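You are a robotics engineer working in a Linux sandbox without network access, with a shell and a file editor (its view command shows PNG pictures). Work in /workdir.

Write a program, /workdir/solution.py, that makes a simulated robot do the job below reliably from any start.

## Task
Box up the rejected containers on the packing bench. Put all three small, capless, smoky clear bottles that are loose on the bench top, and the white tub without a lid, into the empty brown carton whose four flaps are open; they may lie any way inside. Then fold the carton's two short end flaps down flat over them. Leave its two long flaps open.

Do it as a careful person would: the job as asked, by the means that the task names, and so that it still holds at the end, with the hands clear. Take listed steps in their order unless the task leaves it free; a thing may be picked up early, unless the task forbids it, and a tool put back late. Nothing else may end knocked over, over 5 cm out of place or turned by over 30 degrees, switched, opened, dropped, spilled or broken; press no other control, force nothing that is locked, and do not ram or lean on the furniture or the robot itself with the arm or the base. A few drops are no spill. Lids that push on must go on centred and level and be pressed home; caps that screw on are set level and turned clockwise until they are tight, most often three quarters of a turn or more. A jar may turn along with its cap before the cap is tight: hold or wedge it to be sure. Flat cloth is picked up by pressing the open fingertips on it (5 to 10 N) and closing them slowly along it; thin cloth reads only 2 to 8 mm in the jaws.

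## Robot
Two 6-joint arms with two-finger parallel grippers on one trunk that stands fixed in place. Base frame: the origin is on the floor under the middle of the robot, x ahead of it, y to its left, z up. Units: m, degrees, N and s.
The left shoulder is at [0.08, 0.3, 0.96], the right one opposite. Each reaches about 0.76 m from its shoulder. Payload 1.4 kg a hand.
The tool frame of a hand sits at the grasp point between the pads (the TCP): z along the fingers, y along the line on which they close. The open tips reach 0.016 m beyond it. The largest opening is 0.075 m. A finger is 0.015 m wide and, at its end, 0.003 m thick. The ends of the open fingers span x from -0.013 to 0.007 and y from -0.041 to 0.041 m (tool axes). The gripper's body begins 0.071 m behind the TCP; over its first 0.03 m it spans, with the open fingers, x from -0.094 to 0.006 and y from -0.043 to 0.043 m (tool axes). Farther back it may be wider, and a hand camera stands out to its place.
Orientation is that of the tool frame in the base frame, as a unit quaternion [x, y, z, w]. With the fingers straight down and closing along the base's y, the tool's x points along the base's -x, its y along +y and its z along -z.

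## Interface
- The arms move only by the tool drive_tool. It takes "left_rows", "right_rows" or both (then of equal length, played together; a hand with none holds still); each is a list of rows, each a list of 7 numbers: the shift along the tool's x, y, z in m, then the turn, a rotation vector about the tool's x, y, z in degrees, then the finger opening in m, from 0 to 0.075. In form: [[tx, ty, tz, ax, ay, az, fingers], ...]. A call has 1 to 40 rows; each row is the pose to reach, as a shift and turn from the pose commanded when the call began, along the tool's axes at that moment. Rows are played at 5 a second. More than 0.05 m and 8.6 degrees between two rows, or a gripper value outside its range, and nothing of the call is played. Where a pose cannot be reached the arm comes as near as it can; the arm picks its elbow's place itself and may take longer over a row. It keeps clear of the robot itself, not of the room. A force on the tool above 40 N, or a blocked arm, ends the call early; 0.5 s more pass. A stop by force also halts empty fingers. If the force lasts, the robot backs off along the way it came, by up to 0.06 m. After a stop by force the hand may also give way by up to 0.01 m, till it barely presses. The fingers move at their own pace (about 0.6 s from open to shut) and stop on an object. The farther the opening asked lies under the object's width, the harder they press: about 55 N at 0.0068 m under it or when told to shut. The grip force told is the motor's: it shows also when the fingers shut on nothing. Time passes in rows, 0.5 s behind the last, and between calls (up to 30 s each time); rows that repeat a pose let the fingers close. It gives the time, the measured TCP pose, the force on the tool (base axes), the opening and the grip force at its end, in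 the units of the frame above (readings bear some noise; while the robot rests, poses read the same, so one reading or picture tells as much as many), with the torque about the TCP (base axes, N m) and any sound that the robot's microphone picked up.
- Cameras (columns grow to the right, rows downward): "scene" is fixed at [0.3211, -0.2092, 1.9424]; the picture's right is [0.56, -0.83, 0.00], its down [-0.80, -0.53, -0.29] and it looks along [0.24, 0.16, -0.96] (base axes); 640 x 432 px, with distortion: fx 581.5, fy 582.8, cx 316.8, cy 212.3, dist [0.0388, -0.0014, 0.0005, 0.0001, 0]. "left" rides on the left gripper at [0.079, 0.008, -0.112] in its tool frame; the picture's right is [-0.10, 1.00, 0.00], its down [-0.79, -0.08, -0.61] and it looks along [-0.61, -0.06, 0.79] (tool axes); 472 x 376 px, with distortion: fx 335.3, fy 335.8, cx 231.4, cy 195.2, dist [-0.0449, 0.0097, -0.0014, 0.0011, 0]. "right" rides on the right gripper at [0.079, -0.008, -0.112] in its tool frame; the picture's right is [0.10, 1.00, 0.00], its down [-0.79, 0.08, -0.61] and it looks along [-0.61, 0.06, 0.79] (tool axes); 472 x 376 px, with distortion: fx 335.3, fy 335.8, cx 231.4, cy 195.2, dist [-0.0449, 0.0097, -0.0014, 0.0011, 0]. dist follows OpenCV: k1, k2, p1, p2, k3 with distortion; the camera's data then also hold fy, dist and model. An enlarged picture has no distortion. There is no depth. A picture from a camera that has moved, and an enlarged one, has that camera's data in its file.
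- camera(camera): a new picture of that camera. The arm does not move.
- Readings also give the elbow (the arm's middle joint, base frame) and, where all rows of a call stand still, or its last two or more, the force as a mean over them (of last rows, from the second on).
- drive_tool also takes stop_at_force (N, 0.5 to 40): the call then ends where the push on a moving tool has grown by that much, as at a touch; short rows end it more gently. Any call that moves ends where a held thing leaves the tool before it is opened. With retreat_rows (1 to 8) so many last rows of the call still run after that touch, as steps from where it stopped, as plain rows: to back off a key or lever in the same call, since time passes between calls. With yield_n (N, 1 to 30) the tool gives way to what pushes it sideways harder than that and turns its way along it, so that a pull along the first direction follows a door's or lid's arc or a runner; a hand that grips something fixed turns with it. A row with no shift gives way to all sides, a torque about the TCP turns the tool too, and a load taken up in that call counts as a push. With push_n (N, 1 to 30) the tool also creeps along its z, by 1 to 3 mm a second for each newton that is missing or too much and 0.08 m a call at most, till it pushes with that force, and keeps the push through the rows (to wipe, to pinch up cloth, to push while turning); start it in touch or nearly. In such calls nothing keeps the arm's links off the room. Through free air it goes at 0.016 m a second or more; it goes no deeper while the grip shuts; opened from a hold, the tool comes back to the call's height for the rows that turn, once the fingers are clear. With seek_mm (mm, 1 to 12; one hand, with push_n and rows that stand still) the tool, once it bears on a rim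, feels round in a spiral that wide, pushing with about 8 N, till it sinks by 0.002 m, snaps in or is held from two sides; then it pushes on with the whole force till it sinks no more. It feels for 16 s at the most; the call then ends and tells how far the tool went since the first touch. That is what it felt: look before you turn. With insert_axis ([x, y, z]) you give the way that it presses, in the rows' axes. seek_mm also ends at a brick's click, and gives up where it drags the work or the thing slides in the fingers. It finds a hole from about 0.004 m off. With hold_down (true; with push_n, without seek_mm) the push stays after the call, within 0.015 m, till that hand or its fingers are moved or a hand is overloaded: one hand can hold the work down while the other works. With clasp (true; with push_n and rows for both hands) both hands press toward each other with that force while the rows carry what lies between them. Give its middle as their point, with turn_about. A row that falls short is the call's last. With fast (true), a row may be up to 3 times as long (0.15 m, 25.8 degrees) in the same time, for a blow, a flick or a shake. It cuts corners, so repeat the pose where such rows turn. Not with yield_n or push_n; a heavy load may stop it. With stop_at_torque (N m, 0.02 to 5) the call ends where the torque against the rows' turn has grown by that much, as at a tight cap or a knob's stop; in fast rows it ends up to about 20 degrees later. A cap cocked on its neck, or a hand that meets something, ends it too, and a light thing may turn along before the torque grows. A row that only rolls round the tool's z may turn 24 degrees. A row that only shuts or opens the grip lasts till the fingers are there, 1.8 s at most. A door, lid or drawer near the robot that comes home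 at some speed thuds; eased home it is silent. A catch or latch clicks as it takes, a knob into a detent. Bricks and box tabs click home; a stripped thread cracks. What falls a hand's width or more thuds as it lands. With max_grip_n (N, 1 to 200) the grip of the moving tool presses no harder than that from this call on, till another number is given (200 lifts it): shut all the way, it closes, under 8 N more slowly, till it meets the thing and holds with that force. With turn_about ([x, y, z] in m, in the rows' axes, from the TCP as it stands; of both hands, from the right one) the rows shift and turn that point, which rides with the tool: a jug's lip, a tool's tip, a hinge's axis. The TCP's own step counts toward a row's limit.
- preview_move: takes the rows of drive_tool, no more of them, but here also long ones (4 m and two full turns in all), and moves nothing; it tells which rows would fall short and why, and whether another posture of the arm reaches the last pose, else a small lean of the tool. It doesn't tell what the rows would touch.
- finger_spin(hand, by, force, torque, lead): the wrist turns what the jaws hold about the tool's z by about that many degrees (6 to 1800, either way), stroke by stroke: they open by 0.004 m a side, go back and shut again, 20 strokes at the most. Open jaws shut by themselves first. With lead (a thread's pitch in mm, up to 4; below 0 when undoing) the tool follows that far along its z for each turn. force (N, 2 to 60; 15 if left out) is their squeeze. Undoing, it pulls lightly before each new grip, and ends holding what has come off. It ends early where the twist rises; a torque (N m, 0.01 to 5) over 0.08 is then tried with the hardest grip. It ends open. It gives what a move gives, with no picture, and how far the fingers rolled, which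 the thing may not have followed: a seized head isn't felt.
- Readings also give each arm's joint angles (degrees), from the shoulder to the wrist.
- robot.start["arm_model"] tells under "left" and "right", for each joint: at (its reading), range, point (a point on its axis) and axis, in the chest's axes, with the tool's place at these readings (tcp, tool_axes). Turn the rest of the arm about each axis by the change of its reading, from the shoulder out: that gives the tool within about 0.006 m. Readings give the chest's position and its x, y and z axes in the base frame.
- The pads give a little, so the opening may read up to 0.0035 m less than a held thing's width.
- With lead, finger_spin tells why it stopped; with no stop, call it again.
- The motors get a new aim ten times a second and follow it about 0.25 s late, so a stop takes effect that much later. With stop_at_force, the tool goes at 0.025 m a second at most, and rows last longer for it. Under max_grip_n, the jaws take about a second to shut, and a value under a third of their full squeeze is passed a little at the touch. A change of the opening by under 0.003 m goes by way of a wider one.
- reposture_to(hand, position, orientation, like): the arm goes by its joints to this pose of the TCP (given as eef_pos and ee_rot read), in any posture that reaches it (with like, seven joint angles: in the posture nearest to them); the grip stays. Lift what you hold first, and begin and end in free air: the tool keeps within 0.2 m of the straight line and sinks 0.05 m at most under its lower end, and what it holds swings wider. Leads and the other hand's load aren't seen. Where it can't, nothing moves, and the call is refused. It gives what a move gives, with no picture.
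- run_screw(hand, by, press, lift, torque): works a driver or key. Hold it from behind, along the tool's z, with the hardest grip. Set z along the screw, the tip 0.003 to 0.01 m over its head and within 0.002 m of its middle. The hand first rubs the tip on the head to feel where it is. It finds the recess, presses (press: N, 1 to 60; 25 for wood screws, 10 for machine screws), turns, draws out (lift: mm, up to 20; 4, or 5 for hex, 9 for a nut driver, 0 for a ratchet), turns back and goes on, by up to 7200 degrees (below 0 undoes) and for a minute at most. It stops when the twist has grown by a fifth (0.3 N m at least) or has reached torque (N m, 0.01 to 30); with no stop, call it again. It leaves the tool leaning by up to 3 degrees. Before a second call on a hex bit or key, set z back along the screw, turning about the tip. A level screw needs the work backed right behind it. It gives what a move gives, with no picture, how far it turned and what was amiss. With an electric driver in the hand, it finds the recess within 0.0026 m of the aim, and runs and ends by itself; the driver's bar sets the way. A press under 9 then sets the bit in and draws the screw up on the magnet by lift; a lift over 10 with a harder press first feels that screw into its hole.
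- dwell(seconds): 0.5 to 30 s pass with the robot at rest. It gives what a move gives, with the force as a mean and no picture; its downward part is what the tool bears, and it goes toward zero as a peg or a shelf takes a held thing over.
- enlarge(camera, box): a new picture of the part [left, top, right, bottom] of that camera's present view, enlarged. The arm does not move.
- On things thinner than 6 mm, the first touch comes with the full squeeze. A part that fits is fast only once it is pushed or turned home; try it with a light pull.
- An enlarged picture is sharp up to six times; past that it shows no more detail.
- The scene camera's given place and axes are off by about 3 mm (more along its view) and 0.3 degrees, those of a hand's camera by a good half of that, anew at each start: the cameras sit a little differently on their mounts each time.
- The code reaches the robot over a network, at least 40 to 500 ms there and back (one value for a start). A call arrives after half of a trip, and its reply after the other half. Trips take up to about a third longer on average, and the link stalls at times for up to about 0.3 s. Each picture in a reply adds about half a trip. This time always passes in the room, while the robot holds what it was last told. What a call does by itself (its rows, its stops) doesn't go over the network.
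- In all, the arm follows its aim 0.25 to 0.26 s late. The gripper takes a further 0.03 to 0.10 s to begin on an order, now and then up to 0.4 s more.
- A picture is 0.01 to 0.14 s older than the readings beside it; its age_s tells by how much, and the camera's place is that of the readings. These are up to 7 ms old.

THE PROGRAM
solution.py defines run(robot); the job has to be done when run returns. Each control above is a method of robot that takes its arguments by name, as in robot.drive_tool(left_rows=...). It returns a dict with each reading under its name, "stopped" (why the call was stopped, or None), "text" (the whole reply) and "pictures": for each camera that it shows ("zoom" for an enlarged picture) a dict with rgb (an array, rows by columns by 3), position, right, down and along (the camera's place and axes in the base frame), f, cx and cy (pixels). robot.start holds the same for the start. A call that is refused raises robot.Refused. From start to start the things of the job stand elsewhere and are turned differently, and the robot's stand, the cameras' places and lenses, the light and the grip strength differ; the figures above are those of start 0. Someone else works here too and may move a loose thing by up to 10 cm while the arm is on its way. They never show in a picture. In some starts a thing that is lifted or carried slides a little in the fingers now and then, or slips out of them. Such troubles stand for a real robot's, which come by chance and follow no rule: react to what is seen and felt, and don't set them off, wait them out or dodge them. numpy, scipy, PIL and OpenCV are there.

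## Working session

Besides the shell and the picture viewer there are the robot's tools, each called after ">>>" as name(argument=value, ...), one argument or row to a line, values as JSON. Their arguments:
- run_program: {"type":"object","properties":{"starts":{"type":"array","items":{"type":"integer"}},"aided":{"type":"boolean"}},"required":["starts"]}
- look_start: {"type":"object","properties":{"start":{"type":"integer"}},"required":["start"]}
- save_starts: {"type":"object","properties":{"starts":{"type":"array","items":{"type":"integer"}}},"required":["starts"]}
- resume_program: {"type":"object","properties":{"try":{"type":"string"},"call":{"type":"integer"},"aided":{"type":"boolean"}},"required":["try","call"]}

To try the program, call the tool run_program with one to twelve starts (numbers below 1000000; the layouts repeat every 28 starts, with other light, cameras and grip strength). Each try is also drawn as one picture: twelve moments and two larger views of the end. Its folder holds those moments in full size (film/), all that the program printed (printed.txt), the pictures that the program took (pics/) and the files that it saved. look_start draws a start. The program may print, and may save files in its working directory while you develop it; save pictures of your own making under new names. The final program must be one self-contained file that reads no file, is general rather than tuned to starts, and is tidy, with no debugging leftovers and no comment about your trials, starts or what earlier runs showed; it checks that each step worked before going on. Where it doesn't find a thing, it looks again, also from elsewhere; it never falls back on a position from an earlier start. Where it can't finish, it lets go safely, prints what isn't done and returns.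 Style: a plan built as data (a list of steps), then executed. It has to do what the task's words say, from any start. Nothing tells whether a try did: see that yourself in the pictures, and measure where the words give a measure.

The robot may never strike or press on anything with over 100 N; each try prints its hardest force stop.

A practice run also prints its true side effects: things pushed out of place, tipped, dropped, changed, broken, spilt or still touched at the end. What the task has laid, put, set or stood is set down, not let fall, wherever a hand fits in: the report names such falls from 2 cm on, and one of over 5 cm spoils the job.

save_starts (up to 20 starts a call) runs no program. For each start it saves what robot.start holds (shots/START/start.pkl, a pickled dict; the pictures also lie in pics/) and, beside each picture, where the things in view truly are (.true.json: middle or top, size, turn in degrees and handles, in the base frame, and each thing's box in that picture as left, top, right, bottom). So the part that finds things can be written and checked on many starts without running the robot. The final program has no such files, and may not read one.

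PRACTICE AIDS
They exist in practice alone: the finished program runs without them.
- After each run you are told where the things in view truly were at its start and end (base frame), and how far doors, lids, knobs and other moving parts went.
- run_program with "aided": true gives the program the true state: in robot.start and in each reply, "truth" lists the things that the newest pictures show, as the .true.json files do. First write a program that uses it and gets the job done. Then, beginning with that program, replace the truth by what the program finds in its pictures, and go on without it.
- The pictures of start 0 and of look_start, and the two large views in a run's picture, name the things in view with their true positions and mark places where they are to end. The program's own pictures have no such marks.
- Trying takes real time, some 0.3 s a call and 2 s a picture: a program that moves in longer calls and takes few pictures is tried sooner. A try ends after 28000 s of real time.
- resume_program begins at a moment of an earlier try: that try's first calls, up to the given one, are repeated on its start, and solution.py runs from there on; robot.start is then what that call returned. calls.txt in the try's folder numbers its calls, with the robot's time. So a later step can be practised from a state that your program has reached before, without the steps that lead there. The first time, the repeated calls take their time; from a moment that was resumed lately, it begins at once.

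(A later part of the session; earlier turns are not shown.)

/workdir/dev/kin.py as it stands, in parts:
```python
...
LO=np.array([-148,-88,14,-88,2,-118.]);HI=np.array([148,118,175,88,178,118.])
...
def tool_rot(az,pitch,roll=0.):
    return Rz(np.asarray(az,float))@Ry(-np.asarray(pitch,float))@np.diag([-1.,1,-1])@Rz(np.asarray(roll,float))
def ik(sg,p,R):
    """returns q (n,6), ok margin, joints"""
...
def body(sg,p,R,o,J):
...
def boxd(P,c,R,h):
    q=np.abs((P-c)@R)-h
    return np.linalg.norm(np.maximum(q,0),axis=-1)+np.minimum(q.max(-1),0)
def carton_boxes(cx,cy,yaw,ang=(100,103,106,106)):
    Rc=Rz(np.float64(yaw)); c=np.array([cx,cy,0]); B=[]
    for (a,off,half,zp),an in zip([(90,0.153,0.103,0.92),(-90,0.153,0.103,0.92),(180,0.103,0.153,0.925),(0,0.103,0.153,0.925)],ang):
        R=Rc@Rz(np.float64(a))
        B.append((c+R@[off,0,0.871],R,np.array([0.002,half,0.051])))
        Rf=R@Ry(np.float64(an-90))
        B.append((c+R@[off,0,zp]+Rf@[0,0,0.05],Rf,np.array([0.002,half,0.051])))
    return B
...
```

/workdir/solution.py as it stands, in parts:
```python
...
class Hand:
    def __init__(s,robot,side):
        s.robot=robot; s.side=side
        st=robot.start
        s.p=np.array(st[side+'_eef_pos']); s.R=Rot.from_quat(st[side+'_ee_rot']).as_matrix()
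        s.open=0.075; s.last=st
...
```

```bash
cd /workdir; cat > dev/s2.py <<'E'
import sys; sys.path.insert(0,'dev')
from kin import *
np.set_printoptions(linewidth=200,suppress=True)
def score(sg,B,p,R,o):
    q,m,J=ik(sg,p,R)
    ok=(m>0.004)&(q>LO+3).all(-1)&(q<HI-3).all(-1)
    out=np.full(len(p),-.099)
    if ok.any():
        P,r=body(sg,p[ok],R[ok],o,{k:v[ok] for k,v in J.items()})
        out[ok]=np.min([ (boxd(P,*b)-r).min(-1) for b in B],0)
    return out,q
for cx,cy,yaw,z,rolls in[(0.6,0,0,0.90,[0]),(0.65,0,0,0.90,[0]),(0.65,0,0,0.91,[-12,0,12]),(0.556,-0.133,0,0.9,[0])]:
  B=carton_boxes(cx,cy,yaw); sg=1
  G=np.array([(a,p,r) for a in range(-100,-20,4) for p in range(30,70,3) for r in rolls],float)
  R=tool_rot(*G.T)
  print(cx,cy,z,rolls,'cols v=+0.09..-0.12')
  for u in np.arange(0.06,-0.07,-0.02):
    row=''
    for v in np.arange(0.09,-0.13,-0.03):
        s,q=score(sg,B,np.tile([cx+u,cy+v,z],(len(G),1)),R,0.05)
        k=s.argmax(); row+='%4d(%4d,%2d)'%(s[k]*1e3,G[k,0],G[k,1])
    print('%.2f'%u,row)
E
time python dev/s2.py
```

```text
0.6 0 0.9 [0] cols v=+0.09..-0.12
0.06   -5( -44,45)   7( -24,45)  13( -24,48)  12( -24,51)  12( -24,54)  -1( -40,60) -13( -40,63) -29( -32,69)
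0.04   -4( -48,42)   0( -28,42)  10( -36,45)  24( -44,48)  19( -44,51)  12( -40,54)  -3( -48,60) -14( -40,63)
0.02   -4( -48,42)  -4( -56,48)   0( -44,42)  14( -52,45)  26( -56,51)  19( -52,51)  11( -48,54)  -3( -52,60)
-0.00   -3( -28,42)  -4( -64,42)  -1( -48,36)  10( -56,42)  26( -64,48)  25( -64,51)  16( -64,54)   1( -60,57)
-0.02   -2( -32,30)  -3( -44,45)  -4( -32,39)   5( -64,39)  22( -72,45)  22( -76,51)  17( -72,54)   5( -72,57)
-0.04    1( -40,30)   0( -52,33)  -3( -28,36)   4( -68,36)  13( -92,63)  13( -92,60)  10( -88,60)   6( -84,60)
-0.06   -1( -48,30)  -1( -60,39)  -3( -28,30)  -1( -80,36)   0(-100,69)   0(-100,69)  -1( -88,57)  -1( -88,57)
0.65 0 0.9 [0] cols v=+0.09..-0.12
0.06   -6( -28,54)   4( -24,57)  -3( -28,60) -13( -32,63) -30( -36,69) -99(-100,30) -99(-100,30) -99(-100,30)
0.04   -5( -32,51)  -2( -28,51)   3( -36,57)  -2( -28,57) -16( -40,63) -29( -36,66) -99(-100,30) -99(-100,30)
0.02   -5( -32,45)  -5( -48,51)  -3( -40,51)   7( -52,57)  -2( -52,60) -18( -48,63) -33( -44,66) -99(-100,30)
-0.00   -3( -28,42)  -4( -32,48)  -4( -32,48)   7( -56,54)   0( -56,57)  -9( -56,60) -24( -52,63) -28( -28,69)
-0.02   -2( -36,36)  -3( -44,45)  -4( -28,48)  -2( -64,57)   5( -68,57)  -4( -32,51) -16( -60,60) -23( -40,60)
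-0.04    1( -40,33)  -1( -52,42)  -4( -24,39)  -4( -44,42)   0( -76,57)  -3( -72,57)  -9( -56,54) -16( -52,57)
-0.06   -1( -48,30)  -1( -60,39)  -3( -36,39)  -3( -36,39)  -1( -84,60)  -2( -80,57)  -7( -60,51) -14( -64,57)
0.65 0 0.91 [-12, 0, 12] cols v=+0.09..-0.12
0.06   -5( -24,57)   7( -28,57)   4( -28,60)  -5( -36,63) -22( -40,69) -99(-100,30) -99(-100,30) -99(-100,30)
0.04   -5( -24,57)  -2( -28,57)   9( -36,57)   4( -40,60)  -6( -40,63) -22( -40,66) -99(-100,30) -99(-100,30)
0.02   -4( -36,48)  -4( -56,54)  -1( -48,60)  11( -44,54)   0( -48,60) -10( -52,63) -26( -40,66) -99(-100,30)
-0.00   -1( -24,42)  -3( -32,45)  -4( -64,54)   7( -56,57)   7( -56,57)  -5( -48,57) -16( -56,63) -27( -28,66)
-0.02    0( -28,36)  -2( -40,48)  -3( -24,42)   1( -56,48)   9( -64,54)   2( -56,54)  -7( -40,57) -21( -44,63)
-0.04    2( -40,33)   0( -52,42)  -3( -28,42)  -2( -60,45)   6( -84,63)  -1( -64,54)  -5( -44,54) -12( -48,57)
-0.06    0( -48,30)   0( -64,39)  -3( -28,36)  -2( -68,42)  -1( -88,69)  -1( -80,57)  -1( -72,54)  -7( -60,57)
0.556 -0.133 0.9 [0] cols v=+0.09..-0.12
0.06   -5( -32,51)   6( -24,51)  10( -36,57)  -3( -32,60) -20( -40,66) -99(-100,30) -99(-100,30) -99(-100,30)
0.04   -5( -52,45)  -1( -28,48)   9( -36,51)   7( -44,57)  -5( -44,60) -29( -56,69) -99(-100,30) -99(-100,30)
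0.02   -4( -48,42)  -4( -56,48)  -3( -40,48)  12( -52,54)   4( -52,57) -14( -52,63) -31( -52,69) -99(-100,30)
-0.00   -3( -28,42)  -4( -64,42)  -4( -32,48)   7( -56,51)  13( -60,54)  -3( -60,60) -23( -60,66) -99(-100,30)
-0.02   -2( -32,33)  -3( -44,45)  -4( -32,39)  -1( -64,48)  17( -72,54)   4( -68,57) -19( -64,63) -29( -36,69)
-0.04    1( -40,30)   0( -52,33)  -3( -28,36)  -3( -68,45)  10( -88,60)   1( -80,60) -10( -72,60) -29( -28,69)
-0.06   -1( -48,30)  -1( -60,39)  -3( -84,45)  -3( -36,39)   0(-100,66)  -1( -80,54) -10( -64,54) -24( -24,69)
real	0m4.226s
user	0m4.061s
sys	0m0.298s
```

```bash
cd /workdir; cat > dev/s3.py <<'E'
import sys; sys.path.insert(0,'dev')
from kin import *
np.set_printoptions(linewidth=200,suppress=True)
rng=np.random.default_rng(0)
def score(sg,B,p,R,o):
    q,m,J=ik(sg,p,R)
    ok=(m>0.004)&(q>LO+3).all(-1)&(q<HI-3).all(-1)
    out=np.full(len(p),-.099)
    if ok.any():
        P,r=body(sg,p[ok],R[ok],o,{k:v[ok] for k,v in J.items()})
        out[ok]=np.min([ (boxd(P,*b)-r).min(-1) for b in B],0)
    return out,q
for cx,cy,yaw,tp in[(0.6,0,0,50),(0.65,0,0,50),(0.65,0,0,70),(0.556,-0.133,0,50)]:
  B=carton_boxes(cx,cy,yaw); sg=1
  G=np.array([(a,p,r) for a in range(-90,50,8) for p in range(12,66,5) for r in range(-144,145,12)],float)
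  R=tool_rot(*G.T)
  b=R@np.array([-np.sin(np.radians(tp)),0,-np.cos(np.radians(tp))])
  ct=b[:,2]; st=np.sqrt(1-ct**2)
  hc=0.824+0.008+0.0425*abs(ct)+0.0225*st
  print(cx,cy,tp,'cols v=+0.09..-0.12')
  for u in np.arange(0.06,-0.07,-0.03):
    row=''
    for v in np.arange(0.09,-0.10,-0.03):
        p=np.c_[np.full(len(G),cx+u),np.full(len(G),cy+v),hc]+0.034*b
        s,q=score(sg,B,p,R,0.05)
        k=s.argmax(); row+='%4d(%4d,%2d,%4d t%2d)'%(s[k]*1e3,*G[k],np.degrees(np.arccos(ct[k])))
    print('%5.2f'%u,row)
E
time python dev/s3.py
```

```text
0.6 0 50 cols v=+0.09..-0.12
 0.06   14(  30,57, -12 t11)  19(  30,57, -24 t20)  21(  22,42, -60 t42)  25( -42,42,  60 t42)  23( -58,52,  36 t27)  16( -58,52,  48 t36)   4( -58,52,  60 t45)
 0.03    8(  46,52, -36 t27)  15(  38,47, -48 t35)  29(  30,37, -60 t41)  33(  14,32, -72 t47)  34( -50,47,  24 t18)  28( -50,52,  12 t 9)  17( -66,57,  24 t20)
 0.00    4(  14,37,  84 t55)  13( -10,32,  60 t41)  17( -26,32,  60 t41)  26(  -2,22, -84 t51)  30( -34,22,-120 t63)  30( -66,52,   0 t 1)  23( -74,57,  12 t11)
-0.03    1( -34,32,  12 t19)   2( -26,22,  60 t42)   6(  14,17, -72 t46)  12( -66,37,  12 t15)  16( -74,47,   0 t 2)  24( -82,57, -12 t11)  17( -90,62,  12 t15)
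-0.06    4( -50,22,   0 t27)   1( -66,37, -24 t20)   0( -34,52,  60 t45)   0( -82,42, -12 t11)   6( -90,57, -24 t20)   6( -90,62, -24 t23)   0( -90,62, -12 t15)
0.65 0 50 cols v=+0.09..-0.12
 0.06   -1(   6,52, -36 t27)   7( -18,57,  12 t11)   4( -26,57,  24 t20)   2( -10,52, -60 t45) -11( -50,62,  36 t31) -25( -18,57, -72 t56) -28(  -2,62, -96 t76)
 0.03    0(  30,52, -36 t27)  -1(  22,47, -48 t35)   3( -34,52,  12 t 9)   6( -42,57,   0 t 6)   3( -58,62,  12 t15)  -8( -66,62,  36 t31) -24( -66,62,  48 t41)
 0.00    0( -50,57, -84 t65)  -1(  22,37, -60 t41)   5( -26,42,  48 t34)   9(  -2,32, -84 t54)   9( -58,57,   0 t 6)   0( -74,62,  24 t23)  -4( -26,62, 120 t92)
-0.03    1( -34,37,  12 t15)   0( -34,62,  84 t68)  -1(  -2,62, 120 t92)   0( -42,27,-120 t66)   8( -82,62,  12 t15)   1( -74,62,   0 t12)  -1(  -2,62, 120 t92)
-0.06    0(   6,62, -84 t68)   0( -58,62, -96 t76)   0( -34,52,  60 t45)   0( -34,52,  60 t45)   0( -34,52,  60 t45)   0( -34,52,  60 t45)   0(   6,62, 144 t104)
0.65 0 70 cols v=+0.09..-0.12
 0.06    7( -10,57,   0 t12)   5( -18,57, -24 t25)   4(  -2,57, -36 t34)  -6(  -2,57, -48 t44) -17( -58,62,  48 t44) -30( -34,62,  84 t75) -31( -42,62,  96 t85)
 0.03    0(  30,57, -24 t25)   0(  22,47, -48 t46)   4( -42,57,   0 t12)   4( -58,62,  12 t13)  -3( -50,62,  12 t13) -16( -26,62, -36 t33) -27( -18,62, 120 t104)
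 0.00    0(  38,42, -48 t47)  -1(  30,37, -60 t56)   5( -34,42,  48 t47)  11( -50,52,  12 t20)   4( -58,57,  12 t16)  -7( -26,62, 120 t104)  -7( -26,62, 120 t104)
-0.03    0( -34,37,  12 t34)  -1( -18,62,  84 t75)  -1(   6,22, -84 t69)   3( -66,57,   0 t12)   6( -74,57,  12 t16)  -1( -10,62,  96 t85)  -1( -10,62,  96 t85)
-0.06    1( -50,37, -12 t34)   0( -58,52,-120 t99)   0( -10,62,  72 t65)   0( -26,62, 120 t104)   0( -26,62, 120 t104)   0( -26,62, 120 t104)   0( -26,62, 120 t104)
0.556 -0.133 50 cols v=+0.09..-0.12
 0.06    3( -26,27, 120 t66)   8( -26,52, -12 t 9)  15( -26,57,  12 t11)  10( -42,57,  24 t20)  -1( -58,57,  48 t38) -22( -10,57, -72 t56) -30( -50,62,-120 t92)
 0.03    0( -42,22, 108 t59)   0( -58,27,  96 t57)   3( -34,52,  12 t 9)  14( -42,52,  24 t18)  13( -50,57,  12 t11)  -2( -66,62,  24 t23) -22( -66,62,  48 t41)
 0.00    0( -50,57, -84 t65)  -1( -82,27,  72 t47)   2( -34,42,  48 t34)  10( -50,47,  24 t18)  18( -66,57,   0 t 6)   5( -82,62,  24 t23)  -4( -34,62, 120 t92)
-0.03    1( -34,32,  12 t19)   0( -34,62,  84 t68)  -1( -90,37,  48 t34)   4( -42,22,-120 t63)  12( -82,57,   0 t 6)  10( -74,57,   0 t 6)   0( -74,62,   0 t12)
-0.06    2( -50,32, -12 t19)   1( -66,37, -24 t20)   0( -34,52,  60 t45)   0( -34,52,  60 t45)   6( -90,62, -24 t23)   0( -34,52,  60 t45)  -1( -34,62,  48 t41)
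real	0m17.021s
user	0m16.719s
sys	0m0.449s
```

```bash
cd /workdir; cat > dev/core.py <<'E'
import numpy as np
import cv2
from scipy.optimize import minimize
from scipy.spatial.transform import Rotation

UP = np.array([0.0, 0.0, 1.0])
BENCH_Z = 0.82
SIDES = {"left": 1, "right": -1}
UPPER_ARM, FOREARM, WRIST_LINK, TCP_AHEAD, TCP_ASIDE = 0.264, 0.2522, 0.0739, 0.1663, 0.044
JOINT_LOW = np.radians([-120, -80, 11, -98, -84, -114])
JOINT_HIGH = np.radians([120, 110, 155, 71, 84, 114])
JOINT_LEVER = np.array([0.55, 0.55, 0.4, 0.25, 0.17, 0.12])
OPEN = 0.075


def unit(v):
    return v / np.linalg.norm(v, axis=-1, keepdims=True)


def dot(a, b):
    return (a * b).sum(-1)


def turn(axis, degrees):
    a = np.radians(np.asarray(degrees, float))
    i, j = {"x": (1, 2), "y": (2, 0), "z": (0, 1)}[axis]
    m = np.broadcast_to(np.eye(3), a.shape + (3, 3)).copy()
    m[..., i, i] = m[..., j, j] = np.cos(a)
    m[..., j, i], m[..., i, j] = np.sin(a), -np.sin(a)
    return m


def tool_axes(heading, pitch, roll=0.0):
    return turn("z", heading) @ turn("y", 180 - np.asarray(pitch, float)) @ turn("z", roll)


def forward(side, q):
    c, s = np.cos(q[..., :1]), np.sin(q[..., :1])
    out, across = np.concatenate([c, s, 0 * c], -1), np.concatenate([-s, c, 0 * c], -1)
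    lean = np.cumsum(q[..., 1:4], -1)[..., None]
    links = np.sin(lean) * out[..., None, :] + np.cos(lean) * UP
    base = np.array([0.06, 0.3 * SIDES[side], 0.96]) + 0 * out
    shoulder = base + 0.02 * out
    elbow = shoulder + UPPER_ARM * links[..., 0, :]
    knuckle = elbow + FOREARM * links[..., 1, :]
    wrist = knuckle + WRIST_LINK * links[..., 2, :]
    under = np.cross(across, links[..., 2, :])
    z = np.cos(q[..., 4:5]) * links[..., 2, :] + np.sin(q[..., 4:5]) * across
    x = np.cos(q[..., 5:]) * under + np.sin(q[..., 5:]) * np.cross(z, under)
    origins = np.stack([base, shoulder, elbow, knuckle, wrist, wrist], -2)
    axes = np.stack([UP + 0 * out, across, across, across, -under, z], -2)
    return wrist + TCP_AHEAD * z + TCP_ASIDE * x, np.stack([x, np.cross(z, x), z], -1), origins, axes


def inverse(side, p, rot):
    x, z = rot[..., 0], rot[..., 2]
    wrist = p - TCP_AHEAD * z - TCP_ASIDE * x - [0.06, 0.3 * SIDES[side], 0.96]
    out = unit(wrist * [1, 1, 0])
    across = np.cross(UP, out)
    link = unit(z - dot(z, across)[..., None] * across)
    knuckle = wrist - WRIST_LINK * link - 0.02 * out
    cosine = (dot(knuckle, knuckle) - UPPER_ARM ** 2 - FOREARM ** 2) / (2 * UPPER_ARM * FOREARM)
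    elbow = np.arccos(np.clip(cosine, -1, 1))
    shoulder = (np.arctan2(dot(knuckle, out), knuckle[..., 2])
                - np.arctan2(FOREARM * np.sin(elbow), UPPER_ARM + FOREARM * np.cos(elbow)))
    under = np.cross(across, link)
    q = np.stack(np.broadcast_arrays(
        np.arctan2(out[..., 1], out[..., 0]), shoulder, elbow,
        np.arctan2(dot(link, out), link[..., 2]) % (2 * np.pi) - shoulder - elbow,
        np.arcsin(dot(z, across)), np.arctan2(dot(np.cross(under, x), z), dot(under, x))), -1)
    return q, ((q >= JOINT_LOW) & (q <= JOINT_HIGH)).all(-1)


def hand_spheres(side, opening):
    outline = [(0.016, -0.008, 0.003), (0.002, -0.017, 0.006), (-0.014, -0.029, 0.010),
               (-0.030, -0.047, 0.016), (-0.047, -0.091, 0.024), (-0.066, -0.094, 0.024)]
    spheres = [(x, sign * (opening / 2 + thick - 0.002), z, 0.002) for sign in (-1, 1)
               for z, back, thick in outline for x in np.linspace(0.005, back + 0.002, int(-back / 0.02) + 2)]
    spheres += [(x, y, -0.075, 0.012) for x in np.linspace(-0.004, -0.084, 5) for y in (-0.033, 0.033)]
    spheres += [(x, y, -0.075, 0.012) for x in (-0.004, -0.084) for y in (-0.011, 0.011)]
    spheres += [(-0.044, 0, z, 0.031) for z in np.linspace(-0.1, -0.17, 4)] + [(-0.08, 0, -0.098, 0.018)]
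    spheres += [(x, 0.006 * SIDES[side], -0.121, 0.006) for x in np.linspace(0, 0.064, 5)]
    return np.array(spheres + [(0.086, 0.008 * SIDES[side], -0.12, 0.017)])


def arm_spheres(side, q, hand):
    p, rot, origins, axes = forward(side, q)
    elbow, knuckle, wrist = (origins[..., k:k + 1, :] for k in (2, 3, 4))
    share = np.linspace(0, 1, 8)[:, None]
    centres = [p[..., None, :] + hand[:, :3] @ np.swapaxes(rot, -1, -2),
               wrist + 0.052 * axes[..., 4:5, :], (wrist + knuckle) / 2, knuckle + share * (elbow - knuckle)]
    radii = np.r_[hand[:, 3], 0.036, 0.038, np.full(8, 0.036)]
    joints = np.r_[np.full(len(hand), 6), 4, 4, np.full(8, 3)]
    return np.concatenate(centres, -2), radii, joints, origins, axes


class Solid:
    def __init__(self, centre, axes, half, is_round=False):
        self.centre, self.axes, self.half, self.is_round = np.array(centre, float), axes, np.array(half), is_round

    def distance(self, points):
        local = (points - self.centre) @ self.axes
        over = np.abs(local) - self.half
        if self.is_round:
            over[..., 0] = np.hypot(local[..., 0], local[..., 1]) - self.half[0]
            over[..., 1] = -1
        a, b, c = over[..., 0], over[..., 1], over[..., 2]
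        inside = np.minimum(np.maximum(np.maximum(a, b), c), 0)
        return np.sqrt(np.maximum(a, 0) ** 2 + np.maximum(b, 0) ** 2 + np.maximum(c, 0) ** 2) + inside


def clearance(side, q, hand, solids):
    centres, radii = arm_spheres(side, q, hand)[:2]
    return np.min([(s.distance(centres) - radii).min(-1) for s in solids], 0)


def resample(path, count):
    length = np.r_[0, np.cumsum(np.linalg.norm(np.diff(path, axis=0) * JOINT_LEVER, axis=1) + 1e-9)]
    return np.stack([np.interp(np.linspace(0, length[-1], count), length, joint) for joint in path.T], -1)


def relax(side, path, hand, solids):
    soft, weight = 0.006, 2e-3

    def cost(flat):
        q = np.vstack([path[0], flat.reshape(-1, 6) / JOINT_LEVER, path[-1]])
        step = np.diff(q * JOINT_LEVER, axis=0)
        centres, radii, joints, origins, axes = arm_spheres(side, q[1:-1], hand)
        total, push = (step ** 2).sum(), np.zeros_like(centres)
        for solid in solids:
            gap = solid.distance(centres) - radii
            near = gap < 0.06
            if near.any():
                penalty = weight * np.exp(-gap[near] / soft)
                probes = solid.distance(centres[near] + 1e-5 * np.eye(3)[:, None]).T
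                normal = (probes - solid.distance(centres[near])[:, None]) / 1e-5
                total += penalty.sum()
                push[near] -= normal * penalty[:, None] / soft
        moved = (joints > np.arange(6)[:, None]).astype(float)
        torque = moved @ np.cross(centres, push) - np.cross(origins, moved @ push)
        return 100 * total, 100 * (2 * (step[:-1] - step[1:]) + dot(torque, axes) / JOINT_LEVER).ravel()

    bounds = list(zip(JOINT_LOW * JOINT_LEVER, JOINT_HIGH * JOINT_LEVER)) * (len(path) - 2)
    best = minimize(cost, (path[1:-1] * JOINT_LEVER).ravel(), jac=True, method="L-BFGS-B", bounds=bounds,
                    options={"maxiter": 120, "ftol": 1e-5})
    return np.vstack([path[0], best.x.reshape(-1, 6) / JOINT_LEVER, path[-1]])


def raised(side, q, hand, height):
    tries = q - np.radians(np.arange(0, 50.0, 2))[:, None] * [0, 1, 0, 0, 0, 0]
    centres, radii = arm_spheres(side, tries, hand)[:2]
    lowest = (centres[..., 2] - radii).min(-1)
    return tries[np.argmax(np.minimum(lowest, height))]


def plan_path(side, start, goal, hand, solids):
    ends = clearance(side, np.array([start, goal]), hand, solids).min()
    straight = np.linspace(start, goal, 80)
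    best, best_gap = straight, clearance(side, straight, hand, solids).min()
    for height in (1.05, 1.12):
        if best_gap > min(0.02, ends - 0.003):
            break
        guess = np.array([start, raised(side, start, hand, height), raised(side, goal, hand, height), goal])
        path = resample(relax(side, resample(guess, 50), hand, solids), 200)
        gap = clearance(side, path, hand, solids).min()
        if gap > best_gap:
            best, best_gap = path, gap
    return best, best_gap


WALL_LONG, WALL_SHORT, FLAP = 0.153, 0.103, 0.101


def carton_solids(x, y, yaw, angles=(101.5, 101.5, 107.5, 107.5)):
    solids = []
    walls = [(90, WALL_LONG, WALL_SHORT, 0.1), (-90, WALL_LONG, WALL_SHORT, 0.1),
             (180, WALL_SHORT, WALL_LONG, 0.105), (0, WALL_SHORT, WALL_LONG, 0.105)]
    for (facing, out, half, height), angle in zip(walls, angles):
        wall = turn("z", yaw + facing)
        flap = wall @ turn("y", angle - 90)
        hinge = np.array([x, y, BENCH_Z + height]) + out * wall[:, 0]
        solids.append(Solid(hinge - height / 2 * UP, wall, (0.002, half, height / 2)))
        solids.append(Solid(hinge + FLAP / 2 * flap[:, 2], flap, (0.002, half, FLAP / 2)))
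    return solids


BENCH = Solid([0.95, 0, BENCH_Z - 0.1], np.eye(3), (0.52, 1.5, 0.1))


def angle_between(a, b):
    return np.degrees(Rotation.from_matrix(np.swapaxes(a, -1, -2) @ b).magnitude())


class Arms:
    def __init__(self, robot):
        self.robot, self.reply = robot, robot.start
        self.aim = {side: self.measured(side) for side in SIDES}
        self.opening = {side: OPEN for side in SIDES}

    def measured(self, side):
        return (np.array(self.reply[side + "_eef_pos"]),
                Rotation.from_quat(self.reply[side + "_ee_rot"]).as_matrix())

    def joints(self, side):
        return inverse(side, *self.aim[side])[0]

    def play(self, poses, openings=None, **options):
        self.opening.update(openings or {})
        count = max(len(p) for p, _ in poses.values())
        for first in range(0, count, 40):
            rows = {}
            for side, (p, rot) in poses.items():
                index = np.minimum(np.arange(first, min(first + 40, count)), len(p) - 1)
                p0, rot0 = self.aim[side]
                turns = Rotation.from_matrix(rot0.T @ rot[index]).as_rotvec(degrees=True)
                rows[side + "_rows"] = np.c_[(p[index] - p0) @ rot0, turns,
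                                             np.full(len(index), self.opening[side])].tolist()
                self.aim[side] = p[index[-1]], rot[index[-1]]
            self.reply = self.robot.drive_tool(**rows, **options)
            if self.reply["stopped"] or "out of reach" in self.reply["text"]:
                print('STOP', self.reply["stopped"], [l for l in self.reply["text"].split('\n') if 'reach' in l])
                self.aim.update({side: self.measured(side) for side in poses})
                return False
        return True

    def follow(self, paths, step=0.03, **options):
        poses = {}
        for side, path in paths.items():
            p, rot = forward(side, resample(path, 300))[:2]
            effort = np.cumsum(np.maximum(np.linalg.norm(np.diff(p, axis=0), axis=1) / step,
                                          angle_between(rot[:-1], rot[1:]) / min(7.0, 220 * step)))
            count = int(effort[-1]) + 3
            marks = np.interp(np.arange(1, count + 1), [0, 2, count - 2, count],
                              np.array([0, 1, count - 3, count - 2]) / (count - 2)) if count > 4 else np.arange(1, count + 1) / count
            index = np.minimum(np.searchsorted(effort, marks * effort[-1]) + 1, len(p) - 1)
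            index[-1] = len(p) - 1
            poses[side] = p[index], rot[index]
        return self.play(poses, **options)

    def line(self, goals, step=0.015, hold=0, **options):
        poses = {}
        count = max(max(np.linalg.norm(p - self.aim[s][0]) / step, angle_between(self.aim[s][1], rot) / 5)
                    for s, (p, rot) in goals.items())
        share = np.minimum(np.arange(1, int(count) + 2 + hold) / (int(count) + 1), 1)[:, None]
        for side, (p, rot) in goals.items():
            p0, rot0 = self.aim[side]
            twist = Rotation.from_matrix(rot0.T @ rot).as_rotvec()
            poses[side] = p0 + share * (p - p0), rot0 @ Rotation.from_rotvec(share * twist).as_matrix()
        return self.play(poses, **options)

    def grip(self, openings, rows=1, **options):
        return self.line({side: self.aim[side] for side in openings}, hold=rows - 1, openings=openings, **options)
E
cat > dev/dbg.py <<'E'

import pickle, time
LOG=[]
def project(pic,P):
    P=np.asarray(P,float)-pic['position']
    x=P@pic['right'];y=P@pic['down'];z=P@pic['along']
    x=x/z;y=y/z
    if 'dist' in pic and pic['dist'] is not None:
        k1,k2,p1,p2,k3=pic['dist']; r2=x*x+y*y; g=1+k1*r2+k2*r2**2+k3*r2**3
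        x,y=x*g+2*p1*x*y+p2*(r2+2*x*x), y*g+p1*(r2+2*y*y)+2*p2*x*y
    return np.stack([pic['cx']+pic['f']*x,pic['cy']+pic.get('fy',pic['f'])*y],-1)
def report(A,tag,sides=('left','right')):
    for s in sides:
        p,R=A.measured(s); r=A.reply
        print(tag,s,'t',r['t'],'aim',np.round(A.aim[s][0],3),'err',np.round((p-A.aim[s][0])*1e3,1),'rot',np.round(Rotation.from_matrix(R@A.aim[s][1].T).as_rotvec(degrees=True),1),'F',r[s+'_contact_force'],'open',r[s+'_opening'],r[s+'_finger_force'])
def snap(A,cam,tag=''):
    r=A.robot.camera(camera=cam); LOG.append((tag,cam,r,A.reply)); return r
def zoom(A,c,half=60,tag=''):
    u,v=project(A.robot.start['pictures']['scene'],c)
    r=A.robot.enlarge(camera='scene',box=[int(max(0,u-half*1.45)),int(max(0,v-half)),int(min(639,u+half*1.45)),int(min(431,v+half))])
    LOG.append((tag,'zoom',r,A.reply)); return r
def truth_solids(truth):
    S=[BENCH]
    for t in truth:
        if t['name']=='bench carton': S+=carton_solids(*t['centre'][:2],t['yaw']%180-90)
        if 'bottle' in t['name'] or 'tub' in t['name']: S.append(Solid(t['centre'],np.eye(3),np.array(t['size'])/2,True))
    return S
def flaps(r,tag=''):
    print(tag,[(t['name'][6:],t.get('now',t['centre']),t.get('yaw','')) for t in r['truth'] if 'bench carton' in t['name']])
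def goto(A,goals,S):
    paths={}
    for s,(p,R) in goals.items():
        q,ok=inverse(s,np.array(p,float),R); assert ok,(s,p,np.degrees(q))
        t=time.time(); paths[s],gap=plan_path(s,A.joints(s),q,hand_spheres(s,A.opening[s]),S); print('plan',s,'gap %.3f'%gap,'%.1fs'%(time.time()-t))
    return A.follow(paths)
E
cat > dev/p2.py <<'E'
def run(robot):
    A=Arms(robot); S=truth_solids(robot.start['truth'])
    V=lambda *a:np.array(a,float)
    # side view of the left arm
    goto(A,{'left':(V(0.6,0.3,1.1),tool_axes(0,75)),'right':(V(0.42,-0.1,1.16),tool_axes(80,62))},S); report(A,'side')
    snap(A,'right','side')
    # views of the carton from several postures
    for k,(az,pi,p) in enumerate([(-35,50,(0.45,0.22,1.08)),(-20,35,(0.42,0.15,1.08))]):
        goto(A,{'left':(V(*p),tool_axes(az,pi)),'right':(V(*p)*[1,-1,1],tool_axes(-az,pi))},S); report(A,'view')
        snap(A,'left','view');snap(A,'right','view')
    A.grip({'left':0,'right':0})
    def pose(s,ang,rad=0.085,off=0.012):
        sg=SIDES[s]; a=np.radians(ang)
        tip=V(0.6,sg*(0.153-rad*np.cos(a)+off*np.sin(a)),0.92+rad*np.sin(a)+off*np.cos(a))
        R=tool_axes(-sg*50,np.interp(ang,[0,100],[50,68]))
        return tip-0.016*R[:,2],R
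    goto(A,{s:pose(s,118) for s in SIDES},S); report(A,'pre')
    snap(A,'left','pre'); flaps(zoom(A,[0.6,0,0.95],110))
    for ang in (100,85,70,50,30,15,5,0,-5,-10):
        A.line({s:pose(s,ang) for s in SIDES},step=0.008); report(A,'fold %d'%ang)
        if ang in (85,50,15,0,-10): flaps(zoom(A,[0.6,0,0.95],110))
    A.line({s:pose(s,45) for s in SIDES},step=0.01); flaps(snap(A,'scene'))
    goto(A,{s:(V(0.3,0.35*SIDES[s],1.0),tool_axes(0,25)) for s in SIDES},S[:1]+S[-4:]+carton_solids(0.6,0,0,(10,10,107,107)))
    flaps(snap(A,'scene')); robot.dwell(seconds=20); flaps(zoom(A,[0.6,0,0.95],110))
    pickle.dump(LOG,open('log.pkl','wb'))
E
cat dev/core.py dev/dbg.py dev/p2.py > solution.py
python - <<'E'
import sys; sys.path.insert(0,'.')
from solution import *
import json
for s,p,R in [('left',(0.6,0.3,1.1),tool_axes(0,75)),('right',(0.42,-0.1,1.16),tool_axes(80,62)),('left',(0.45,0.22,1.08),tool_axes(-35,50)),('left',(0.42,0.15,1.08),tool_axes(-20,35)),('left',(0.3,0.35,1.0),tool_axes(0,25)),('left',(0.59,0.21,1.0),tool_axes(-50,68)),('left',(0.59,0.08,0.93),tool_axes(-50,50)),('left',(0.4,0.3,0.885),tool_axes(0,0))]:
    q,ok=inverse(s,np.array(p),R); p2,R2=forward(s,q)[:2]; print(np.degrees(q).round(),ok,np.abs(p2-p).max(),np.abs(R2-R).max())
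S=truth_solids(json.load(open('shots/22/pics/000_scene.true.json'))['things'])
q0=inverse('left',np.array((0.4,0.3,0.885)),tool_axes(0,0))[0]
for p,R in [((0.595,-0.037,0.9),tool_axes(-68,49.5)),((0.6,0.3,1.1),tool_axes(0,75))]:
    t=time.time(); q=inverse('left',np.array(p),R)[0]; H=hand_spheres('left',0.05); path,g=plan_path('left',q0,q,H,S); print(len(H),g,clearance('left',np.array([q0,q]),H,S),time.time()-t); print(forward('left',resample(path,12))[0].round(3))
E
```

```text
[ 0. 10. 83. 12.  0.  0.] True 0.0 2.220446049250313e-16
[ 13.  13.  48.  83.  55. -48.] False 2.220446049250313e-16 4.996003610813204e-16
[ -4.  -2.  81.  55. -23.  21.] True 1.1102230246251565e-16 1.1102230246251565e-16
[-23.   6.  65.  73.   2.  -3.] False 2.220446049250313e-16 3.3306690738754696e-16
[ 13. -19. 103.  72.  -6.  12.] False 2.220446049250313e-16 2.220446049250313e-16
[  2.  26.  77.  21. -47.  26.] True 2.7755575615628914e-17 2.220446049250313e-16
[-17.  39.  60.  35. -25.  23.] True 1.1102230246251565e-16 2.220446049250313e-16
[ 0. 27. 79. 74.  0.  0.] False 1.1102230246251565e-16 0.0
71 0.028877365526683872 [0.05256189 0.03131237] 0.24387121200561523
[[ 0.4    0.3    0.885]
 [ 0.464  0.296  0.911]
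 [ 0.519  0.287  0.95 ]
 [ 0.567  0.272  0.995]
 [ 0.605  0.245  1.043]
 [ 0.627  0.196  1.075]
 [ 0.635  0.139  1.083]
 [ 0.635  0.081  1.087]
 [ 0.627  0.026  1.073]
 [ 0.619 -0.01   1.026]
 [ 0.611 -0.03   0.969]
 [ 0.595 -0.037  0.9  ]]
71 0.03559968638986478 [0.05256189 0.11609989] 0.003977298736572266
[[0.4   0.3   0.885]
 [0.424 0.3   0.889]
 [0.448 0.3   0.897]
 [0.471 0.3   0.908]
 [0.494 0.3   0.923]
 [0.515 0.3   0.94 ]
 [0.535 0.3   0.961]
 [0.553 0.3   0.984]
 [0.569 0.3   1.01 ]
 [0.582 0.3   1.038]
 [0.593 0.3   1.068]
 [0.6   0.3   1.1  ]]
```

```bash
cd /workdir; sed -i 's/\[-120, -80, 11, -98, -84, -114\]/[-120, -80, 11, -70, -84, -114]/; s/\[120, 110, 155, 71, 84, 114\]/[120, 110, 155, 98, 84, 114]/' dev/core.py; cat dev/core.py dev/dbg.py dev/p2.py > solution.py
```

```text
(no output)
```

>>> run_program(
  starts=[22],
  aided=true,
)

```text
start 22: the program ran to its end; ended at 62 s after 33 calls; force stops 0; side effects: none; picture: runs/004_start22/film.png
truly, at the start (base frame, m): retained sample bottle middle [0.549, -0.259, 0.862], turned 172.0 degrees; bench carton middle [0.6, 0.0, 0.871], turned -90.0 degrees; retained sample bottle middle [0.575, 0.296, 0.862], turned 45.0 degrees; cracked bottle middle [0.616, -0.423, 0.862], turned 159.0 degrees; small tub middle [0.615, 0.389, 0.869], turned 79.0 degrees; bench carton first short flap middle [0.6, -0.162, 0.968], turned to 100.0 degrees (shut 0.0, open 115.0); bench carton second short flap middle [0.6, 0.164, 0.968], turned to 103.0 degrees (shut 0.0, open 115.0); tool drawer middle [0.624, -0.4, 0.695], slid to 0.0 (shut 0.0, open 0.36); bench carton second long flap middle [0.48, 0.0, 0.972], turned to 109.0 degrees (shut 0.0, open 115.0); bench carton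 first long flap middle [0.717, 0.0, 0.973], turned to 106.0 degrees (shut 0.0, open 115.0)
truly, at the end (base frame, m): retained sample bottle middle [0.549, -0.259, 0.862], turned 172.0 degrees; bench carton middle [0.6, 0.0, 0.871], turned -90.0 degrees; retained sample bottle middle [0.575, 0.296, 0.862], turned 45.0 degrees; cracked bottle middle [0.616, -0.423, 0.862], turned 159.0 degrees; small tub middle [0.615, 0.389, 0.869], turned 79.0 degrees; bench carton first short flap middle [0.6, -0.104, 0.92], turned to -0.0 degrees (shut 0.0, open 115.0); bench carton second short flap middle [0.6, 0.105, 0.92], turned to -0.0 degrees (shut 0.0, open 115.0); bench carton second long flap middle [0.48, 0.0, 0.972], turned to 109.1 degrees (shut 0.0, open 115.0); tool drawer middle [0.624, -0.4, 0.695], slid to 0.0 (shut 0.0, open 0.36)
truly, parts that move: bench carton first short flap turns from 0 (shut) to 115 (open) degrees: 100 at the start, -0 to 100 on the way, -0 at the end; bench carton second short flap turns from 0 (shut) to 115 (open) degrees: 103 at the start, -0 to 103 on the way, -0 at the end; tool drawer slides from 0 (shut) to 360 (open) mm: 0 at the start, 0 to 0 on the way, 0 at the end; bench carton second long flap turns from 0 (shut) to 115 (open) degrees: 109 at the start, 109 to 109.1 on the way, 109.1 at the end; bench carton first long flap turns from 0 (shut) to 115 (open) degrees: 106 at the start, 106 to 106.1 on the way, 106.1 at the end; packed carton first long flap turns from 0 (shut) to 115 (open) degrees: 3.7 at the start, 3.7 to 3.7 on the way, 3.7 at the end; packed carton second short flap turns from 0 (shut) to 115 (open) degrees: -0 at the start, -0 to -0 on the way, -0 at the end; packed carton second long flap turns from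 0 (shut) to 115 (open) degrees: 6.7 at the start, 6.7 to 6.7 on the way, 6.7 at the end
5.4
fold 30 right t 25.8 aim [ 0.592 -0.095  0.982] err [-0.6 -1.8  3.8] rot [ 0.3 -0.6  0.3] F [-4.7, -1.2, -0.2] open 0.0 39.4
fold 15 left t 27.2 aim [0.592 0.084 0.963] err [-0.6  2.5  4.8] rot [-0.4 -0.7  0.1] F [-7.9, 2.5, -1.2] open 0.0 35.1
fold 15 right t 27.2 aim [ 0.592 -0.084  0.963] err [-1.3 -1.8  4.2] rot [ 0.3 -0.4  0.2] F [-5.6, -2.2, -0.6] open 0.0 39.4
 [('carton', [0.6, 0.0, 0.871], -90.0), ('carton first short flap', 21.1, ''), ('carton second short flap', 18.1, ''), ('carton second long flap', 109.1, ''), ('carton first long flap', 106.0, '')]
fold 5 left t 28.9 aim [0.592 0.079 0.949] err [-0.6  2.2  4.7] rot [-0.3 -0.6  0.3] F [-7.5, 3.1, -0.5] open 0.0 35.0
fold 5 right t 28.9 aim [ 0.592 -0.079  0.949] err [-1.2 -1.3  5.5] rot [ 0.3 -0.5  0.1] F [-0.9, -0.4, 1.9] open 0.0 39.1
fold 0 left t 29.9 aim [0.592 0.077 0.942] err [0.2 1.6 4.8] rot [-0.3 -0.6  0.3] F [-6.0, 2.1, -1.4] open 0.0 35.3
fold 0 right t 29.9 aim [ 0.592 -0.077  0.942] err [-1.  -0.9  5.8] rot [ 0.3 -0.6 -0. ] F [-8.2, -3.8, -1.5] open 0.0 39.6
 [('carton', [0.6, 0.0, 0.871], -90.0), ('carton first short flap', 5.9, ''), ('carton second short flap', 1.5, ''), ('carton second long flap', 109.1, ''), ('carton first long flap', 106.1, '')]
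fold -5 left t 31.4 aim [0.592 0.077 0.935] err [ 1.9  0.7 10. ] rot [-0.4 -1.   0.4] F [1.4, 0.6, 2.5] open 0.0 34.6
fold -5 right t 31.4 aim [ 0.592 -0.077  0.935] err [ 0.7 -0.6  9.7] rot [ 0.5 -0.9  0. ] F [0.8, -1.6, 2.3] open 0.0 39.7
fold -10 left t 32.5 aim [0.592 0.077 0.927] err [ 5.7 -0.7 17.2] rot [-0.9 -2.3  0.3] F [1.7, -0.2, 2.7] open 0.0 35.5
fold -10 right t 32.5 aim [ 0.592 -0.077  0.927] err [ 2.4  0.2 12.5] rot [ 0.6 -1.3  0.1] F [0.3, -0.3, 2.0] open 0.0 39.3
 [('carton', [0.6, 0.0, 0.871], -90.0), ('carton first short flap', -0.0, ''), ('carton second short flap', -0.0, ''), ('carton second long flap', 109.1, ''), ('carton first long flap', 106.1, '')]
 [('carton', [0.6, 0.0, 0.871], -90.0), ('carton first short flap', -0.0, ''), ('carton second short flap', -0.0, ''), ('carton second long flap', 109.1, ''), ('carton first long flap', 106.1, '')]
plan left gap 0.039 0.0s
plan right gap 0.039 0.0s
 [('carton', [0.6, 0.0, 0.871], -90.0), ('carton first short flap', -0.0, ''), ('carton second short flap', -0.0, ''), ('carton second long flap', 109.1, '')]
 [('carton', [0.6, 0.0, 0.871], -90.0), ('carton first short flap', -0.0, ''), ('carton second short flap', -0.0, ''), ('carton second long flap', 109.1, '')]
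```

```bash
cd /workdir; cut -c1-220 runs/004_start22/printed.txt | head -42; ls runs/004_start22/pics | grep png
```

```text
plan left gap 0.042 0.0s
plan right gap 0.034 0.2s
side left t 4.3 aim [0.6 0.3 1.1] err [ 2.   0.7 -8.4] rot [-0.1  1.3 -0.1] F [3.4, 0.4, 0.1] open 0.075 0.1
side right t 4.3 aim [ 0.42 -0.1   1.16] err [ 2.2 -2.  -8.1] rot [-0.7  1.1 -0.7] F [-1.9, 0.3, -3.4] open 0.075 0.0
plan left gap 0.052 0.0s
plan right gap 0.060 0.0s
view left t 7.5 aim [0.45 0.22 1.08] err [ 3.   1.2 -6.9] rot [0.1 0.8 0.7] F [-0.1, -0.3, -2.2] open 0.075 0.1
view right t 7.5 aim [ 0.45 -0.22  1.08] err [-0.1  2.  -1.4] rot [-0.2  0.5  0.7] F [3.6, 0.3, 3.4] open 0.075 0.1
plan left gap 0.054 0.0s
plan right gap 0.054 0.0s
view left t 10.5 aim [0.42 0.15 1.08] err [0.7 1.3 0.3] rot [-0.2 -0.4 -0.1] F [-4.6, 2.4, -4.3] open 0.075 0.1
view right t 10.5 aim [ 0.42 -0.15  1.08] err [-1.6 -1.4 -0.2] rot [ 0.2 -0.3  0.3] F [-2.7, -1.5, -2.5] open 0.075 0.1
plan left gap 0.028 0.1s
plan right gap 0.028 0.2s
pre left t 16.3 aim [0.59  0.215 0.995] err [-0.5  0.6  7.6] rot [ 0.5 -0.4  0.5] F [1.5, 1.2, 4.1] open 0.0 35.3
pre right t 16.3 aim [ 0.59  -0.215  0.995] err [-0.6 -0.4  6. ] rot [-0.4 -0.3 -0.4] F [-4.3, 1.1, 0.7] open 0.0 39.7
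 [('carton', [0.6, 0.0, 0.871], -90.0), ('carton first short flap', 100.0, ''), ('carton second short flap', 103.0, ''), ('carton second long flap', 109.0, ''), ('carton first long flap', 106.0, '')]
fold 100 left t 18.8 aim [0.59  0.191 1.008] err [-2.3  1.1 -4.9] rot [ 0.3  0.7 -0. ] F [-3.1, -0.8, -2.1] open 0.0 34.7
fold 100 right t 18.8 aim [ 0.59  -0.191  1.008] err [-2.6 -1.5 -5.2] rot [-0.3  0.6  0.2] F [-2.6, -0.7, -1.2] open 0.0 39.2
fold 85 left t 20.2 aim [0.591 0.169 1.012] err [-0.6  2.8  1.9] rot [ 0.1 -0.6  0.4] F [-2.9, 1.2, -2.1] open 0.0 35.3
fold 85 right t 20.2 aim [ 0.591 -0.169  1.012] err [-1.7 -2.   2.2] rot [-0.  -0.4 -0.1] F [-8.1, -1.2, -2.1] open 0.0 39.4
 [('carton', [0.6, 0.0, 0.871], -90.0), ('carton first short flap', 92.6, ''), ('carton second short flap', 92.2, ''), ('carton second long flap', 109.0, ''), ('carton first long flap', 106.0, '')]
fold 70 left t 22.1 aim [0.591 0.146 1.011] err [-0.3  3.1  3. ] rot [-0.1 -0.7  0.2] F [-5.5, 1.3, -1.1] open 0.0 35.1
fold 70 right t 22.1 aim [ 0.591 -0.146  1.011] err [-1.4 -1.9  3. ] rot [-0.1 -0.5 -0.2] F [-4.2, 0.1, -1.5] open 0.0 39.5
fold 50 left t 23.8 aim [0.591 0.118 1.001] err [-0.4  3.1  2.9] rot [-0.2 -0.7  0.3] F [-6.8, 2.3, -2.3] open 0.0 34.9
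fold 50 right t 23.8 aim [ 0.591 -0.118  1.001] err [-1.2 -1.5  3.8] rot [-0.1 -0.8  0.2] F [-6.7, -2.0, -2.7] open 0.0 39.3
 [('carton', [0.6, 0.0, 0.871], -90.0), ('carton first short flap', 59.0, ''), ('carton second short flap', 56.6, ''), ('carton second long flap', 109.0, ''), ('carton first long flap', 106.0, '')]
fold 30 left t 25.8 aim [0.592 0.095 0.982] err [-0.6  2.6  3.6] rot [-0.2 -0.5  0.2] F [-5.3, 1.8, -1.7] open 0.0 35.4
fold 30 right t 25.8 aim [ 0.592 -0.095  0.982] err [-0.6 -1.8  3.8] rot [ 0.3 -0.6  0.3] F [-4.7, -1.2, -0.2] open 0.0 39.4
fold 15 left t 27.2 aim [0.592 0.084 0.963] err [-0.6  2.5  4.8] rot [-0.4 -0.7  0.1] F [-7.9, 2.5, -1.2] open 0.0 35.1
fold 15 right t 27.2 aim [ 0.592 -0.084  0.963] err [-1.3 -1.8  4.2] rot [ 0.3 -0.4  0.2] F [-5.6, -2.2, -0.6] open 0.0 39.4
 [('carton', [0.6, 0.0, 0.871], -90.0), ('carton first short flap', 21.1, ''), ('carton second short flap', 18.1, ''), ('carton second long flap', 109.1, ''), ('carton first long flap', 106.0, '')]
fold 5 left t 28.9 aim [0.592 0.079 0.949] err [-0.6  2.2  4.7] rot [-0.3 -0.6  0.3] F [-7.5, 3.1, -0.5] open 0.0 35.0
fold 5 right t 28.9 aim [ 0.592 -0.079  0.949] err [-1.2 -1.3  5.5] rot [ 0.3 -0.5  0.1] F [-0.9, -0.4, 1.9] open 0.0 39.1
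fold 0 left t 29.9 aim [0.592 0.077 0.942] err [0.2 1.6 4.8] rot [-0.3 -0.6  0.3] F [-6.0, 2.1, -1.4] open 0.0 35.3
fold 0 right t 29.9 aim [ 0.592 -0.077  0.942] err [-1.  -0.9  5.8] rot [ 0.3 -0.6 -0. ] F [-8.2, -3.8, -1.5] open 0.0 39.6
 [('carton', [0.6, 0.0, 0.871], -90.0), ('carton first short flap', 5.9, ''), ('carton second short flap', 1.5, ''), ('carton second long flap', 109.1, ''), ('carton first long flap', 106.1, '')]
fold -5 left t 31.4 aim [0.592 0.077 0.935] err [ 1.9  0.7 10. ] rot [-0.4 -1.   0.4] F [1.4, 0.6, 2.5] open 0.0 34.6
fold -5 right t 31.4 aim [ 0.592 -0.077  0.935] err [ 0.7 -0.6  9.7] rot [ 0.5 -0.9  0. ] F [0.8, -1.6, 2.3] open 0.0 39.7
fold -10 left t 32.5 aim [0.592 0.077 0.927] err [ 5.7 -0.7 17.2] rot [-0.9 -2.3  0.3] F [1.7, -0.2, 2.7] open 0.0 35.5
fold -10 right t 32.5 aim [ 0.592 -0.077  0.927] err [ 2.4  0.2 12.5] rot [ 0.6 -1.3  0.1] F [0.3, -0.3, 2.0] open 0.0 39.3
 [('carton', [0.6, 0.0, 0.871], -90.0), ('carton first short flap', -0.0, ''), ('carton second short flap', -0.0, ''), ('carton second long flap', 109.1, ''), ('carton first long flap', 106.1, '')]
000_left.png
000_right.png
000_scene.png
002_right.png
005_left.png
006_right.png
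008_left.png
009_right.png
013_left.png
014_zoom.png
018_zoom.png
021_zoom.png
025_zoom.png
029_zoom.png
032_zoom.png
035_scene.png
037_scene.png
040_zoom.png
```

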